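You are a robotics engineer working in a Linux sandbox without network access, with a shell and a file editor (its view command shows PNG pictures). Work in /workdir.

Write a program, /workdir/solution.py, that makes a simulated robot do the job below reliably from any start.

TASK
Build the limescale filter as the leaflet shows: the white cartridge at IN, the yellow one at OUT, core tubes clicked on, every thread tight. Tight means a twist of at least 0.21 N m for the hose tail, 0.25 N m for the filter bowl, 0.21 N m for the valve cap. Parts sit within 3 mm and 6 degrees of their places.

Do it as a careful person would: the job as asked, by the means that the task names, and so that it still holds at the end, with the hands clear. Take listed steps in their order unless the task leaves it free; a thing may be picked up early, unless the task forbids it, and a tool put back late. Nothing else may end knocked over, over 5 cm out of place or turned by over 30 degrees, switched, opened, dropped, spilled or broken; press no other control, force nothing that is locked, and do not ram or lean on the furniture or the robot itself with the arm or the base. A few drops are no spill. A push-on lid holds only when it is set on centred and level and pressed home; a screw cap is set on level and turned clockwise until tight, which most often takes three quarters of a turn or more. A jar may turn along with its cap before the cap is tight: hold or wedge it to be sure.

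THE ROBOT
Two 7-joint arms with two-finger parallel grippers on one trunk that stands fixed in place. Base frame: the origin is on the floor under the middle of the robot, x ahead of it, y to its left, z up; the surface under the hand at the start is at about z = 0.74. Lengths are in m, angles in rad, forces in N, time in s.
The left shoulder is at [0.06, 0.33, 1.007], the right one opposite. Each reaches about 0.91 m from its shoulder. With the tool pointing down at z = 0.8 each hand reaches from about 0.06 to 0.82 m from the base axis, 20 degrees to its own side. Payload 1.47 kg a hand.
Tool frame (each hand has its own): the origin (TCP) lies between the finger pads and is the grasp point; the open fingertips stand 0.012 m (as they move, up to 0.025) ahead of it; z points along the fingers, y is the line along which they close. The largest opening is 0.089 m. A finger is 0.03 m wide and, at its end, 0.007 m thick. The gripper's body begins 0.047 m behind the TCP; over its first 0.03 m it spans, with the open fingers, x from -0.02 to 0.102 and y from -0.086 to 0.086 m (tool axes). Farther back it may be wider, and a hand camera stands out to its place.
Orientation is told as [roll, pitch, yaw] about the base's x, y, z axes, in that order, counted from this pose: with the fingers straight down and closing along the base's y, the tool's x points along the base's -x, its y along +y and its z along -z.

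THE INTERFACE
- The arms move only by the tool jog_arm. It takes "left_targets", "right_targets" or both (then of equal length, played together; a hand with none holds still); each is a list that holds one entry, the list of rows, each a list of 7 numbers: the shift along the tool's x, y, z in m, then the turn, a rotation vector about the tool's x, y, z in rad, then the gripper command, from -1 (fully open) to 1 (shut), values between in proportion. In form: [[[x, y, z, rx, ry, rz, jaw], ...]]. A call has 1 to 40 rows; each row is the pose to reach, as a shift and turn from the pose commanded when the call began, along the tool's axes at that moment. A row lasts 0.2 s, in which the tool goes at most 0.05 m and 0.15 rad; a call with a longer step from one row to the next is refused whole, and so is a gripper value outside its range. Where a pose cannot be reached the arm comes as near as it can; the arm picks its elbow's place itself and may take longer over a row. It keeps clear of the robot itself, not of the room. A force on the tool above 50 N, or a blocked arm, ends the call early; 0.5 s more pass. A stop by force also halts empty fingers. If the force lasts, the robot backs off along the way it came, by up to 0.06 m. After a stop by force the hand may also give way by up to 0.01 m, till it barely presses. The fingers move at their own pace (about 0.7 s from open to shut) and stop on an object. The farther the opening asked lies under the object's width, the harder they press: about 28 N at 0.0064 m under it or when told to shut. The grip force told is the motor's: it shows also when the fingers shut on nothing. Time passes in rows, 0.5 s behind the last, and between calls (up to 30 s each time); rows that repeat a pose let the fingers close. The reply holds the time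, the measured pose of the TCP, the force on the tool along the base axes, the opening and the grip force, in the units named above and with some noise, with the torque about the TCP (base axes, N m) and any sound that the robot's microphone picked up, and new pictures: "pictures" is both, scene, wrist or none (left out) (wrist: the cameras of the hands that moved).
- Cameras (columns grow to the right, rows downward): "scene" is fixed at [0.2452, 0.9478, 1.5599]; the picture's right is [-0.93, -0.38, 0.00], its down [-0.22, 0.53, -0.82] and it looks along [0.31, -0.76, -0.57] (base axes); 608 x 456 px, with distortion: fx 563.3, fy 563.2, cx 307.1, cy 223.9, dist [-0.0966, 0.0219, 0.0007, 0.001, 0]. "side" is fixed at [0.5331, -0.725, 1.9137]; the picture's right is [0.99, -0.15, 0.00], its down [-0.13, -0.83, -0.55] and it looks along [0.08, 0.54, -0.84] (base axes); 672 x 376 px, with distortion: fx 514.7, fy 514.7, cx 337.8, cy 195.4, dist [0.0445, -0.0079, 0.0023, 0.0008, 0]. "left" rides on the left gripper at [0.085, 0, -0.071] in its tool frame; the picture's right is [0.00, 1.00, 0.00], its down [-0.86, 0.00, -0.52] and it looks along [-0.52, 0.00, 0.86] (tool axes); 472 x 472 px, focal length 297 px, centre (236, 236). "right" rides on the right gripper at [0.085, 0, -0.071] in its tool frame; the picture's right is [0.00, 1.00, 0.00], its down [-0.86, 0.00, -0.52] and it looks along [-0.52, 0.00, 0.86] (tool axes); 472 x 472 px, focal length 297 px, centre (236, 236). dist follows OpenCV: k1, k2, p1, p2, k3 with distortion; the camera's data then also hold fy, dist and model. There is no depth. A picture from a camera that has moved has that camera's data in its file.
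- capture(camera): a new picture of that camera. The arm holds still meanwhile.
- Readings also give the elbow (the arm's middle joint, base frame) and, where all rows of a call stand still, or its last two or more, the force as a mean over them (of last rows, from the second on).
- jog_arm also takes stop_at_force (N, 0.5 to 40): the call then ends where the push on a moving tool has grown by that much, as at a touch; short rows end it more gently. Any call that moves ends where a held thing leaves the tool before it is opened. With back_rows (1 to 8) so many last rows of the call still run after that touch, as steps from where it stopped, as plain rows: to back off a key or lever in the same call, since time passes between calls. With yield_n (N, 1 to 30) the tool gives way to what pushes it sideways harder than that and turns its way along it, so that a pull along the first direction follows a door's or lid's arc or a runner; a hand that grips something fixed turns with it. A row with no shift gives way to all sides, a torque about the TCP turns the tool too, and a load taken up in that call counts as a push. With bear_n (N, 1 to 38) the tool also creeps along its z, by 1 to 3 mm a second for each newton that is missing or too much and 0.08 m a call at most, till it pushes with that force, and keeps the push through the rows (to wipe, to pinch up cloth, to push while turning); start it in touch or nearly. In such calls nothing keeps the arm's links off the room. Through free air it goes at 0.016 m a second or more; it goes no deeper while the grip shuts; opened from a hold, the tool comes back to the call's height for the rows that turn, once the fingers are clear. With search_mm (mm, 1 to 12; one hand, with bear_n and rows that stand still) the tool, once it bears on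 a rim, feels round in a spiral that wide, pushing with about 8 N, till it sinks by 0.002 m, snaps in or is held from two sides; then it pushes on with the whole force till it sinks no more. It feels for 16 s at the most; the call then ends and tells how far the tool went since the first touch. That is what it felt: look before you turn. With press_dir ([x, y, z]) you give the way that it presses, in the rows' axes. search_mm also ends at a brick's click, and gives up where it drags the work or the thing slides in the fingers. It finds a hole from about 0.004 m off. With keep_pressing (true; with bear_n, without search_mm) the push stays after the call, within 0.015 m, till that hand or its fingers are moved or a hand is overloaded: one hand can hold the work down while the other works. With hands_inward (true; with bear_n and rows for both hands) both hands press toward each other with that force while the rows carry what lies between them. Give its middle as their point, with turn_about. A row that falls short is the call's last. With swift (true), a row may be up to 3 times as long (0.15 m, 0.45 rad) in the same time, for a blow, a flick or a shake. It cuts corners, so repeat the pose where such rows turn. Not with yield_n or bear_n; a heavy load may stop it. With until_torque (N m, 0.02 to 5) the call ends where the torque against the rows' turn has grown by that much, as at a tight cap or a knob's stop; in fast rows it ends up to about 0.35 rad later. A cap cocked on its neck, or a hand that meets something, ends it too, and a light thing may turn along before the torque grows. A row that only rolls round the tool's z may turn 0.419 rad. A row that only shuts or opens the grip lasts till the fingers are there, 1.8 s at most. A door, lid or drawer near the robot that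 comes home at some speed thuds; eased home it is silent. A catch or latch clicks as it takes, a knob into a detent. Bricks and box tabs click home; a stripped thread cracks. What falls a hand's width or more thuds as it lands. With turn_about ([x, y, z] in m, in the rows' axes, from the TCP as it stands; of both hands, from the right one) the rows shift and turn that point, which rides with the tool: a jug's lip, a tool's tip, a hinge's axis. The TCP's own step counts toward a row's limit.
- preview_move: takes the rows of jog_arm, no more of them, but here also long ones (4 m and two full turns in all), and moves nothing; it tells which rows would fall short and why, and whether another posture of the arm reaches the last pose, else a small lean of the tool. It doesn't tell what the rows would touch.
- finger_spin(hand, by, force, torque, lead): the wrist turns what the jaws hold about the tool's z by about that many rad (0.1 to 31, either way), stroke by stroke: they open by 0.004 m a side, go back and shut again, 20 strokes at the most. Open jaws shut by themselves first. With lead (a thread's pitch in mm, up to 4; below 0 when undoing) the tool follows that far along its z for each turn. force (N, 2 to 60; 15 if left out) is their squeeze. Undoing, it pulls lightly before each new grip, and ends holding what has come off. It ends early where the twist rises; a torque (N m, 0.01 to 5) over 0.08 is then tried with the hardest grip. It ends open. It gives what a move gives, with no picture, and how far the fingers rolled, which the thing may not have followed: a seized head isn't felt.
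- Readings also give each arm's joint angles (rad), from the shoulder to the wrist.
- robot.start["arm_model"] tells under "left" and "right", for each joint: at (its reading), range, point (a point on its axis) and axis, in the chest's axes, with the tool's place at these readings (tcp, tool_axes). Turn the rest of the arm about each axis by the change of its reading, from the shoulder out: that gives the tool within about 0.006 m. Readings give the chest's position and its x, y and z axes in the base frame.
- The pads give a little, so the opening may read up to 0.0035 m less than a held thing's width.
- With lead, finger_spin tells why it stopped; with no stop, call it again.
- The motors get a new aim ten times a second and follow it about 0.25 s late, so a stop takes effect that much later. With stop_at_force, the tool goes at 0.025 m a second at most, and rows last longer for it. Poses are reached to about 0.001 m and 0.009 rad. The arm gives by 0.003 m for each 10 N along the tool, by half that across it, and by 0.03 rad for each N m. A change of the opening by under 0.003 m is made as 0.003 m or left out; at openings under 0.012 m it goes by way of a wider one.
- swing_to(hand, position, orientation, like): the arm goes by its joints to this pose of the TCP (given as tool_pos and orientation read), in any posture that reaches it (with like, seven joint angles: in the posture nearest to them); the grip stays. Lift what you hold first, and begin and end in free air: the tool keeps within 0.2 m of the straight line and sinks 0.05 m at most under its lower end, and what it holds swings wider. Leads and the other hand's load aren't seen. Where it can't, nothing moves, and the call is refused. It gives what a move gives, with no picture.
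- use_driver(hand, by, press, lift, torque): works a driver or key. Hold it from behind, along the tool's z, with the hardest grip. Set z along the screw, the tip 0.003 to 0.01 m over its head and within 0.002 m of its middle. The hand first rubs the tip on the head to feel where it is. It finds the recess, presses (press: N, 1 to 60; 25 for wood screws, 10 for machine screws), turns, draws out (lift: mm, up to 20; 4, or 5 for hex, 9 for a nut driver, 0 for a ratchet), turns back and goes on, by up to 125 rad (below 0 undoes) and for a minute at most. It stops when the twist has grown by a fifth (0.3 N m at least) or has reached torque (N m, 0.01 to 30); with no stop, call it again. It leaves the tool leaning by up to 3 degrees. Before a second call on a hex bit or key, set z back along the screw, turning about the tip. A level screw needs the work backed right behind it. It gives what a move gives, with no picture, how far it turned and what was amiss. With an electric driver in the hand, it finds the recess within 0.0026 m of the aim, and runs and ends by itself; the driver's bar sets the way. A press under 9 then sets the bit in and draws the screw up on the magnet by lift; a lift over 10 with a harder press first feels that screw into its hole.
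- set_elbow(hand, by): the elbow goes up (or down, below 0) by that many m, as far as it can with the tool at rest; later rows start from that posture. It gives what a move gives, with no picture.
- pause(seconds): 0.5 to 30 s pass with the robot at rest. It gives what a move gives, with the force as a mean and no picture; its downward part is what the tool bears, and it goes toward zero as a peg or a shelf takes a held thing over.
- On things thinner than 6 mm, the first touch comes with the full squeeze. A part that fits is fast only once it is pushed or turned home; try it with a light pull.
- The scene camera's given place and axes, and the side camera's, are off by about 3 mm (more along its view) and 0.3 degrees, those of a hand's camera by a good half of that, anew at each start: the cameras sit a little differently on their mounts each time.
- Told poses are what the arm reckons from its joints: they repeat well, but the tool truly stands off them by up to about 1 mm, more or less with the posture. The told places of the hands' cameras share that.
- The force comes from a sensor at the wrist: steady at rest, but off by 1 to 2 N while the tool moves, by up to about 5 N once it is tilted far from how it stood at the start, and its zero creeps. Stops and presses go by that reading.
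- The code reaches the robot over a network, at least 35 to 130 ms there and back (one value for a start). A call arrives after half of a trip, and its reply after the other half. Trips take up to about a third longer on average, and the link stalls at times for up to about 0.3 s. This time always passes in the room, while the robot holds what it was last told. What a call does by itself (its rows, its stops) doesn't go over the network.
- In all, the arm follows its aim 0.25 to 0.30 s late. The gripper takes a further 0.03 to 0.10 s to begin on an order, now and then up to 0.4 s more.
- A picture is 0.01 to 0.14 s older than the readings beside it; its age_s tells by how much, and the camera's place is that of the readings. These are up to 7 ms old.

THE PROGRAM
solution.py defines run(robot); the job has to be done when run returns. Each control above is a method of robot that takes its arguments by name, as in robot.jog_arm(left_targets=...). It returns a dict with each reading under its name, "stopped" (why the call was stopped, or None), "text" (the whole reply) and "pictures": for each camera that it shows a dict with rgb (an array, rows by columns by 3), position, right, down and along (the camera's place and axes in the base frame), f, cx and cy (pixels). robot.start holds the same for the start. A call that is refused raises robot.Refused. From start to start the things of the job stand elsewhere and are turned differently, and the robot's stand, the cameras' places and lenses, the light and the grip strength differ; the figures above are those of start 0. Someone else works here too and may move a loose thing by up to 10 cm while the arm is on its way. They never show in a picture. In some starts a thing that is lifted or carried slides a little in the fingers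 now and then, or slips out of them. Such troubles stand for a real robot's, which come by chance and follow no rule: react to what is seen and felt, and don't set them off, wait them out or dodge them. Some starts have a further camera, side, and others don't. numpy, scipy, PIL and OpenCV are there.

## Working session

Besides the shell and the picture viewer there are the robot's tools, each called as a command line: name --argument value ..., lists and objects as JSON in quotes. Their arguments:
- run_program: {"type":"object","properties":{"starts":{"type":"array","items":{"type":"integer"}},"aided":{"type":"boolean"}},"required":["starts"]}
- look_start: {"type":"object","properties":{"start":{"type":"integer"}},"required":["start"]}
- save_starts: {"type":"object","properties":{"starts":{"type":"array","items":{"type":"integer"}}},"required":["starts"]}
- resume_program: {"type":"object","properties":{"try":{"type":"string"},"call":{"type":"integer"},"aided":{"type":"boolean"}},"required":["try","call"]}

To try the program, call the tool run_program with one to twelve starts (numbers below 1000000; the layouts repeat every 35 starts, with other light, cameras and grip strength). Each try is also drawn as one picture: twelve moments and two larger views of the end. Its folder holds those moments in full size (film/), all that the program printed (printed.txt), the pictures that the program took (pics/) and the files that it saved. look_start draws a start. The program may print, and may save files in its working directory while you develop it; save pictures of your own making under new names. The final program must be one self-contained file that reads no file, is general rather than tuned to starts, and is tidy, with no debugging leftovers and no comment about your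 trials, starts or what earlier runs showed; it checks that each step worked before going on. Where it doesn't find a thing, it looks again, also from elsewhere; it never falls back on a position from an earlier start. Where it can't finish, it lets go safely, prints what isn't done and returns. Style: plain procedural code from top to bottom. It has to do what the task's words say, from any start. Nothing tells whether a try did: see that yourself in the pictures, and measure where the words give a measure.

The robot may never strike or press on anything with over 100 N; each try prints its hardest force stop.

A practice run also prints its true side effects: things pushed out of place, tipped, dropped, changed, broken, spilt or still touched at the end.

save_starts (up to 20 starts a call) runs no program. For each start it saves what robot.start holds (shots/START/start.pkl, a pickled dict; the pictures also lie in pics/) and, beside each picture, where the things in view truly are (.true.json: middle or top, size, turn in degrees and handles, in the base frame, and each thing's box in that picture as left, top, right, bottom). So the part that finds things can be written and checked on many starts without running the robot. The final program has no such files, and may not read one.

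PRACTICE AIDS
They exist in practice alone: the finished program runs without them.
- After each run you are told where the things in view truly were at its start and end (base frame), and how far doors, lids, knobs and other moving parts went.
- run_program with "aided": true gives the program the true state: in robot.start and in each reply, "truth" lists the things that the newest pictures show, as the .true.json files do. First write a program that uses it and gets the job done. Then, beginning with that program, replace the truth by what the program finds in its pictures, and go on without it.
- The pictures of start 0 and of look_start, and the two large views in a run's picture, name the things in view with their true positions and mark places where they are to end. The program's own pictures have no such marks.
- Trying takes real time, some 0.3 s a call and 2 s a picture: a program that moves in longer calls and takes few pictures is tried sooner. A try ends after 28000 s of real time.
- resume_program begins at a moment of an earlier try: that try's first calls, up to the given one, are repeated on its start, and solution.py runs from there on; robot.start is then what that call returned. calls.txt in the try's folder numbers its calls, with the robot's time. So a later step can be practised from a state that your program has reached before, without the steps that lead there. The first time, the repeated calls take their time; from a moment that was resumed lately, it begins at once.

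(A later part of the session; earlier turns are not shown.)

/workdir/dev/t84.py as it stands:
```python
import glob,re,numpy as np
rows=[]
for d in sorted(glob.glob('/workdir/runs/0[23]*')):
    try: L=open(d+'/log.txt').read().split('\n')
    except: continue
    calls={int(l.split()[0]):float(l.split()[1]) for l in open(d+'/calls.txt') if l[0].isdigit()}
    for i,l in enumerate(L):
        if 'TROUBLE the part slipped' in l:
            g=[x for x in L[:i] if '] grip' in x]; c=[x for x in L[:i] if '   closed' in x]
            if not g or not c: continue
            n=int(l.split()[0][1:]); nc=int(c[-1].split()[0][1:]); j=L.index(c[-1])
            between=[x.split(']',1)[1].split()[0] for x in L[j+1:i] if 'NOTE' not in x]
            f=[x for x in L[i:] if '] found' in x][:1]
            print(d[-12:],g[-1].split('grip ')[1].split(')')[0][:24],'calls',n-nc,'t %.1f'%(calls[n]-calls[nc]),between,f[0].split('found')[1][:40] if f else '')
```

```bash
cd /workdir; sed -i "s/    try: L=open(d+'\/log.txt').read().split('\\\\n')/    try: L=open(d+'\/log.txt').read().split('\\\\n'); open(d+'\/calls.txt')/" dev/t84.py; python3 dev/t84.py | cut -c1-170 | tail -n +22; for s in 034_start356 034_start373 034_start377; do tail -2 runs/$s/log.txt | cut -c1-150; done
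```

```text
034_start364 whi(410.7,-251.9,772.1 calls 3 t 5.0 []  whi(575.8,8.9,778.7 m1.22) missing []
034_start371 tai(402.1,-253.8,764.5 calls 1 t 1.4 []  tai(424.8,-289.6,755.7 t90 y-44 m1.26) 
034_start374 tai(562.9,205.6,763.0 t9 calls 3 t 13.2 ['put']  tai(539.7,199.9,759.9 t123 y134 m0.93) 
034_start374 tai(446.3,-8.6,764.5 calls 3 t 4.4 []  tai(611.5,140.8,771.4 m1.11) missing ['
035_start385 tai(445.6,-36.1,755.6 t8 calls 3 t 6.8 ['put']  tai(453.2,-16.3,755.6 t104 y41 m1.13) m
035_start393 bow(419.2,-36.2,779.4 m0 calls 3 t 2.7 []  bow(420.8,-38.4,779.5 m0.97) missing []
035_start397 cap(408.8,146.4,752.5 calls 3 t 2.7 []  cap(507.5,141.8,754.1 t90 y-104 m1.16) 
035_start399 tai(419.9,32.6,755.6 t90 calls 3 t 8.6 ['put']  tai(387.8,288.4,754.7 t110 y-49 m1.22) 
035_start399 tai(387.8,288.4,754.7 t1 calls 3 t 6.7 ['put']  tai(376.6,253.4,764.6 m1.17) missing []
035_start409 tai(592.6,-59.3,771.1 m0 calls 1 t 1.3 []  tai(598.3,-59.3,771.3 m0.96) missing []
035_start409 tub(607.3,-134.3,783.9 m calls 3 t 6.7 ['put']  tub(603.5,-130.2,784.3 m1.31) missing [
035_start410 cap(581.9,252.9,759.6 m0 calls 1 t 1.1 []  cap(582.6,254.4,759.6 m1.23) tai(595.6,
035_start412 whi(644.0,-198.7,779.4 m calls 3 t 9.2 ['put']  whi(487.5,-156.8,757.6 t90 y0 m1.27) mi
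035_start417 gas(640.8,-316.8,756.7 m calls 4 t 2.2 ['held']  gas(641.6,-316.0,757.1 m1.17) missing [
035_start417 gas(639.3,280.6,756.8 m0 calls 4 t 2.6 ['held']  gas(638.9,281.2,756.9 m0.87) missing []
035_start417 rin(409.4,210.0,745.9 calls 5 t 4.5 ['elbow', 'elbow']  rin(462.6,175.0,745.7 t4 y-164 m1.24) m
036_start423 tai(518.2,-133.2,763.8 t calls 2 t 2.8 []  tai(533.6,-102.8,761.7 t110 y42 m1.17) 
036_start424 bow(795.7,-219.4,774.2 t calls 3 t 3.6 ['put']  bow(783.7,-225.5,775.1 t92 y-19 m1.13) 
036_start424 bow(282.1,-97.9,767.7 t9 calls 1 t 1.4 []  bow(312.1,-70.4,767.6 t92 y-117 m1.18) 
036_start424 tai(710.0,-61.0,807.4 t9 calls 3 t 8.1 ['put']  tai(630.7,-90.6,761.7 t111 y68 m1.17) m
036_start426 tai(502.8,83.7,759.5 t11 calls 1 t 1.3 []  tai(509.3,90.0,761.2 t111 y172 m1.08) m
036_start430 tub(655.0,-151.6,754.0 t calls 3 t 9.1 ['put']  tub(501.2,-132.3,754.3 t90 y114 m1.37) 
[152 281s r636]    closed 0.0159 [-0.3  0.5  0.1]
[155 286s r653] DROP strainer from [574.5 184.5 852.8] socket IN port off 66
[153 257s r624]    slide [-0.1 -0.5  0.1] [ 0.019 -0.005 -1.   ] 0.55
[153 257s r624]    head 0.86 [ 0.5 -0.9  0. ] [-0.   0.1  0. ] yaw 4.6768
[122 228s r620]    slide [-0.1  0.7 -0.2] [ 0.023 -0.001 -1.   ] 0.75
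[122 228s r620]    head 0.74 [ 1.6 -4.5  0. ] [-0.2 -0.2  0. ] yaw 4.7165
```

```bash
cd /workdir; free -m; cat /sys/fs/cgroup/memory.max /sys/fs/cgroup/memory.peak /sys/fs/cgroup/memory.events 2>/dev/null; dmesg 2>/dev/null | tail -5; ls -la --time-style=full-iso runs/036_start423 runs/036_start423/lk | tail -18; df -h /workdir /tmp | cat; du -sh runs
```

```text
               total        used        free      shared  buff/cache   available
Mem:            3984         392        3462          13         377        3592
Swap:              0           0           0
-rw-r--r-- 1 agent agent 4991 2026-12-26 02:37:51.277400168 +0000 0122.pkl
-rw-r--r-- 1 agent agent 4996 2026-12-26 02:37:56.244551501 +0000 0125.pkl
-rw-r--r-- 1 agent agent 5148 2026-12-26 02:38:10.510030639 +0000 0127.pkl
-rw-r--r-- 1 agent agent 5148 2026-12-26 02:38:11.548522274 +0000 0128.pkl
-rw-r--r-- 1 agent agent 5134 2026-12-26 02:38:15.764508332 +0000 0130.pkl
-rw-r--r-- 1 agent agent 5134 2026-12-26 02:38:17.644513350 +0000 0131.pkl
-rw-r--r-- 1 agent agent 5134 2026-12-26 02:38:22.028508050 +0000 0133.pkl
-rw-r--r-- 1 agent agent 5134 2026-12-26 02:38:23.051610564 +0000 0134.pkl
-rw-r--r-- 1 agent agent 5140 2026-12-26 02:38:26.340507857 +0000 0136.pkl
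-rw-r--r-- 1 agent agent 5140 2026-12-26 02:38:27.340507812 +0000 0137.pkl
-rw-r--r-- 1 agent agent 5135 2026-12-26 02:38:44.528023366 +0000 0139.pkl
-rw-r--r-- 1 agent agent 5135 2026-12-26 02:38:46.006146824 +0000 0140.pkl
-rw-r--r-- 1 agent agent 5137 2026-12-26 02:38:48.970722739 +0000 0142.pkl
-rw-r--r-- 1 agent agent 5137 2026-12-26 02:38:50.051826114 +0000 0143.pkl
-rw-r--r-- 1 agent agent 5136 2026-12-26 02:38:54.738864583 +0000 0145.pkl
-rw-r--r-- 1 agent agent 5136 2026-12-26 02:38:56.514672846 +0000 0146.pkl
-rw-r--r-- 1 agent agent 5136 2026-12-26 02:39:01.557822070 +0000 0148.pkl
-rw-r--r-- 1 agent agent 5136 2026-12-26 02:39:03.677991636 +0000 0149.pkl
Filesystem      Size  Used Avail Use% Mounted on
/dev/vda        252G  7.5G   74G  10% /
/dev/vda        252G  7.5G   74G  10% /
5.0G	runs
```

View /workdir/runs/036_start423/film.png

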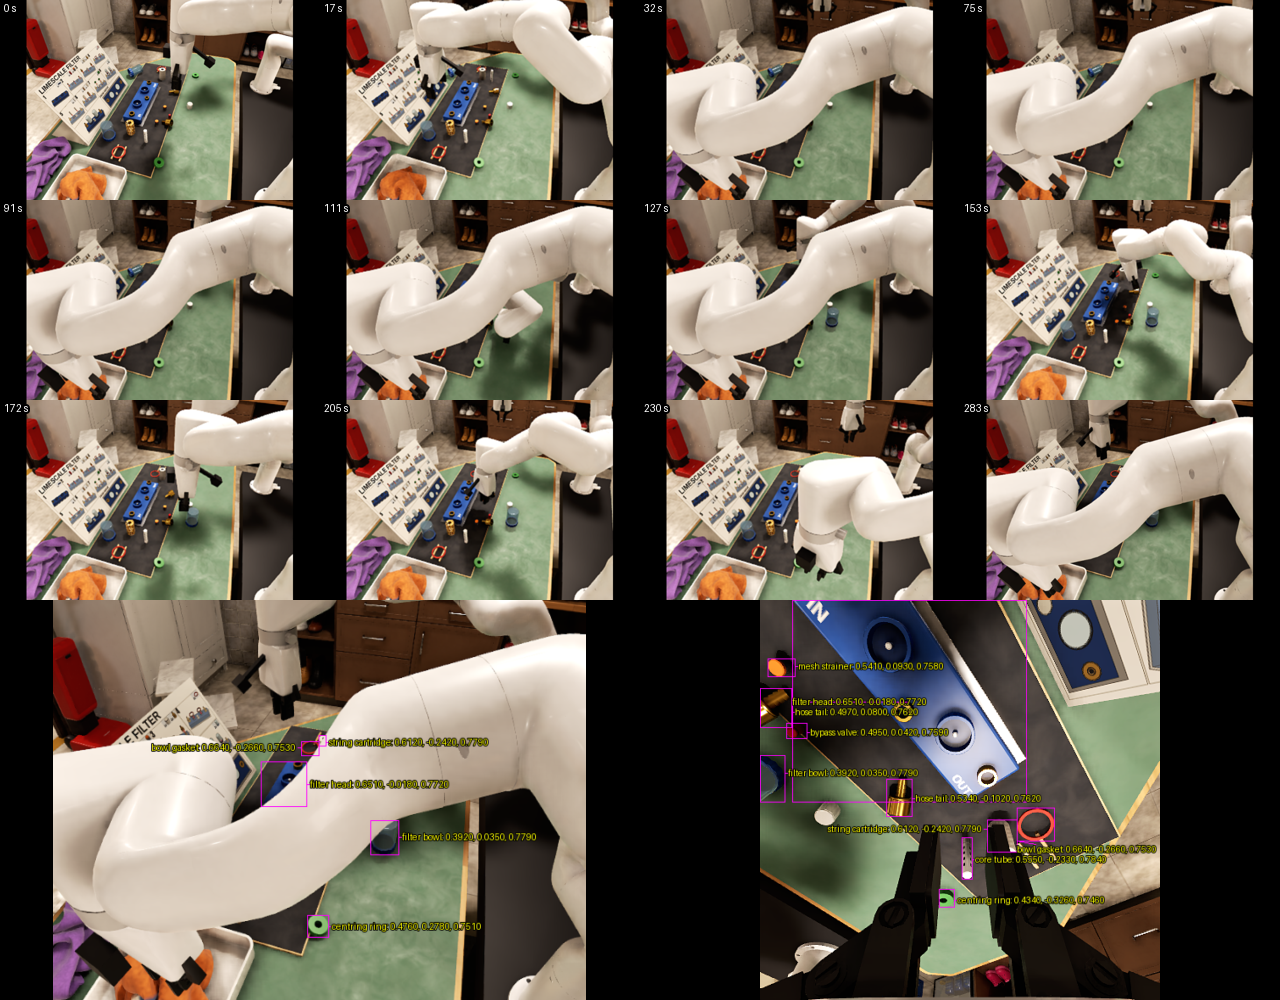

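```bash
cd /workdir && wc -l src/*.py && cat dev/build.sh && cat src/a_head.py && free -m
```

```text
   203 src/a_head.py
   602 src/b_see.py
   332 src/c_move.py
   224 src/d_plan.py
   253 src/e_look.py
   568 src/f_job.py
  2182 total
# dev/build.sh [final]
cd /workdir
if [ "$1" = final ]; then cat src/*.py | grep -v '#D$' > solution.py
else cat src/*.py dev/devtools.py | sed "s|^OPT = json.load.*|OPT = json.loads('$(cat dev/options.json)')|" > solution.py; fi
python3 -c "import ast;ast.parse(open('/workdir/solution.py').read())" && wc -l solution.py
true
"""Builds the limescale filter as its leaflet shows.

The hand cameras find the head and the parts by colour and outline. Parts that lie, lean or are out of
reach are first stood up on the bare table. Then each is set on the head in the leaflet's order, and
each step is checked by sight and by feel. Units are m, rad, N and N m, in the robot's base frame.
"""
from collections import namedtuple
from contextlib import suppress
from functools import cache
from itertools import product
from types import SimpleNamespace

import cv2
import numpy as np
from scipy import ndimage
from scipy.spatial.transform import Rotation

# ---------------------------------------------------------------- the work

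TABLE, MAT, BLOCK = 0.740, 0.747, 0.781  # heights of the table, the mat and the head's top
STICKS = 0.008  # the gaskets lie ready on sticks of this height

# Each part as stacked cylinders: radius, bottom, top, colour. The first one is the easiest to see.
SHAPE = {
    'valve': [(0.0059, 0, 0.024, 'red')],
    'strainer': [(0.008, 0.018, 0.023, 'warm'), (0.0077, 0, 0.018, 'grey')],
    'cap': [(0.014, 0, 0.025, 'white')],
    'tail': [(0.0156, 0, 0.0244, 'warm'), (0.0059, 0.0244, 0.049, 'warm')],
    'gasket': [(0.028, 0, 0.004, 'red')],
    'tube': [(0.007, 0, 0.075, 'white')],
    'white cartridge': [(0.0173, 0, 0.064, 'white')],
    'yellow cartridge': [(0.0173, 0, 0.064, 'warm')],
    'ring': [(0.020, 0, 0.012, 'green')],
    'bowl': [(0.026, 0.014, 0.079, 'glass'), (0.0275, 0, 0.014, 'blue')],
}
# The radius of the opening at the foot and at the top.
BORES = {'cap': (0.0105, 0), 'tail': (0.0128, 0.004), 'gasket': (0.02245, 0.02245), 'tube': (0.0035, 0),
         'white cartridge': (0.0073, 0.0073), 'yellow cartridge': (0.0073, 0.0073), 'ring': (0.00745, 0.00745)}
EITHER_WAY_UP = ('valve', 'gasket', 'white cartridge', 'yellow cartridge', 'ring')
LENGTH = {kind: max(solid[2] for solid in shape) for kind, shape in SHAPE.items()}
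RADIUS = {kind: max(solid[0] for solid in shape) for kind, shape in SHAPE.items()}

# The head's sockets, with x from IN to OUT: x, y, outer radius, inner radius, height of the rim.
SOCKET = {
    'IN port': (-0.1176, 0, 0.0124, 0.00824, 0.792),
    'OUT port': (0.1176, 0, 0.0124, 0.00824, 0.792),
    'valve port': (0, -0.0298, 0.01025, 0.00635, 0.792),
    'IN neck': (-0.0519, 0, 0.0218, 0.018, 0.7965),
    'OUT neck': (0.0519, 0, 0.0218, 0.018, 0.7965),
}
BLOCK_SIDES = (-0.137, 0.137, -0.0455, 0.0375)
PLATE_SIDES = (-0.145, 0.145, -0.058, 0.050)
MOST_PULL = 0.044  # the head is never slid further than this from its place

# How each part is fitted.
#   grip: the radius at which the pads hold it, and from where to where along it
#   tips: how high the fingertips are above its foot in the straight grip
#   gates: the heights at which its foot has to be lined up on the way down
#   stop, seat: the height of its foot where it first comes to rest, and in the end
#   rights_itself: the lean from which it safely drops onto its foot
Fitting = namedtuple('Fitting', 'grip tips gates stop seat rights_itself')
FITTING = {
    'valve': Fitting((0.0059, 0.001, 0.023), 0.014, [0.792], BLOCK, BLOCK, 0.21),
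    'strainer': Fitting((0.008, 0.001, 0.023), 0.014, [0.792], BLOCK, BLOCK, 0.28),
    'cap': Fitting((0.014, 0.001, 0.024), 0.007, [0.805], 0.7875, 0.782, 0.35),
    'tail': Fitting((0.0156, 0.001, 0.024), 0.007, [0.804], 0.7875, 0.782, 0.42),
    'gasket': Fitting(None, 0.0012, [0.800], 0.7965, BLOCK, 0),
    'tube': Fitting((0.007, 0.002, 0.073), 0.045, [0.7935], 0.7825, BLOCK, 0),
    'white cartridge': Fitting((0.0173, 0.002, 0.062), 0.036, [0.856], BLOCK, BLOCK, 0.07),
    'yellow cartridge': Fitting((0.0173, 0.002, 0.062), 0.036, [0.856], BLOCK, BLOCK, 0.07),
    'ring': Fitting((0.020, 0.001, 0.011), 0.002, [0.856], 0.845, 0.845, 0.35),
    'bowl': Fitting((0.026, 0.018, 0.076), 0.045, [0.857, 0.7965], 0.794, 0.785, 0.14),
}

# Threads: the pitch in mm, and the twist that the task calls tight.
THREAD = {'cap': (1.8, 0.21), 'tail': (1.8, 0.21), 'bowl': (3.0, 0.25)}

# The leaflet's steps.
STEPS = [
    ('valve', 'valve port'), ('strainer', 'IN port'), ('strainer', 'OUT port'),
    ('cap', 'valve port'), ('tail', 'IN port'), ('tail', 'OUT port'),
    ('gasket', 'IN neck'), ('gasket', 'OUT neck'), ('tube', 'IN neck'), ('tube', 'OUT neck'),
    ('white cartridge', 'IN neck'), ('yellow cartridge', 'OUT neck'),
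    ('ring', 'IN neck'), ('ring', 'OUT neck'), ('bowl', 'IN neck'), ('bowl', 'OUT neck'),
]

# ---------------------------------------------------------------- the robot

SIDE = {'left': 1, 'right': -1}
WIDEST = 0.089
CAMERA = np.array([0.085, 0, -0.071])  # in the tool frame
LOOKING_OUT, LOOKING_BACK = 0.3, 2.6  # how far the last joint is wound when the camera looks that way
UP = np.array([0.0, 0.0, 1.0])
FINGERS_DOWN = np.diag([-1.0, 1.0, -1.0])

# The top view in which things are searched for and the way is planned: corner, cell size, cells.
CORNER, CELL, GRID = np.array([0.2, -0.62]), 0.002, (380, 680)

# What the program knows: the robot's last reply, its cameras, and where things are.
now = SimpleNamespace()


class Trouble(Exception):
    """A step did not go as it should."""


class ArmTrouble(Trouble):
    """An arm did not go where it was sent."""


# ---------------------------------------------------------------- geometry


def unit(vector):
    return vector / (np.linalg.norm(vector, axis=-1, keepdims=True) + 1e-12)


def turn(rotation_vector):
    return cv2.Rodrigues(np.asarray(rotation_vector, float))[0]


def ramp(value, low, high):
    return np.clip((value - low) / (high - low), 0, 1)


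def direction(yaw, tilt):
    return np.array([np.cos(yaw) * np.sin(tilt), np.sin(yaw) * np.sin(tilt), np.cos(tilt)])


def tilt_of(axis):
    return float(np.arccos(np.clip(axis[2], -1, 1)))


def across(axis):
    """Two unit vectors square to the axis and to each other; the first is level."""
    x, y, z = axis
    level = np.hypot(x, y)
    c, s = (x / level, y / level) if level > 1e-6 else (1.0, 0.0)
    return np.array([[-s, c, 0.0], [-z * c, -z * s, level]])


def spokes(count):
    angles = np.arange(count) * 2 * np.pi / count
    return np.column_stack([np.cos(angles), np.sin(angles)])


SPOKES = spokes(16)


def new_part(kind, middle, axis=UP):
    """A part by its middle and the direction from its foot to its top."""
    return SimpleNamespace(kind=kind, middle=np.array(middle, float), axis=unit(np.array(axis, float)))


def foot_of(part):
    return part.middle - part.axis * LENGTH[part.kind] / 2


def rims(part):
    """The points of both rims of each of the part's cylinders."""
    around, foot = SPOKES @ across(part.axis), foot_of(part)
    return np.array([np.vstack([foot + low * part.axis + radius * around, foot + high * part.axis + radius * around])
                     for radius, low, high, _ in SHAPE[part.kind]])


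def on_head(points, head):
    """Takes points from the head's own frame to the base frame. A head is x, y and yaw."""
    return np.asarray(points, float) @ turn(head[2] * UP).T + [head[0], head[1], 0]


def spot_of(socket, head):
    """The point on the floor under a socket."""
    return on_head([*SOCKET[socket][:2], 0], head)


def box(xs, ys, zs):
    return np.array(list(product(xs, ys, zs)), float)


def head_solids(head):
    """The head as convex solids, each a set of points."""
    solids = [box(PLATE_SIDES[:2], PLATE_SIDES[2:], [MAT, MAT + 0.002]),
              box(BLOCK_SIDES[:2], BLOCK_SIDES[2:], [MAT, BLOCK])]
    for x, y, radius, _, top in SOCKET.values():
        solids.append(np.array([[x + radius * c, y + radius * s, z] for c, s in SPOKES for z in (BLOCK, top)]))
    return [on_head(solid, head) for solid in solids]


def tip_length(gap):
    """How far the fingertips stand ahead of the TCP: they swing forward as they close."""
    return np.sqrt(0.055 ** 2 - (gap / 2 - 0.009) ** 2) - 0.030


def finger_solids(gap):
    """Both fingers and their links in the tool frame, as convex solids."""
    tip, pad = tip_length(gap), gap / 2
    finger = np.vstack([box([-0.0145, 0.0145], [pad, pad + 0.007], [tip, tip - 0.040]),
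                        box([-0.009, 0.009], [pad + 0.014], [tip - 0.010, tip - 0.040])])
    link = np.vstack([box([-0.014, 0.014], [pad, pad + 0.021], [tip - 0.038]),
                      box([-0.014, 0.014], [0.012, max(pad + 0.042, 0.062)], [-0.060])])
    return [solid * [1, side, 1] for solid in (finger, link) for side in (1, -1)]


               total        used        free      shared  buff/cache   available
Mem:            3984         389        3491          13         350        3594
Swap:              0           0           0
```

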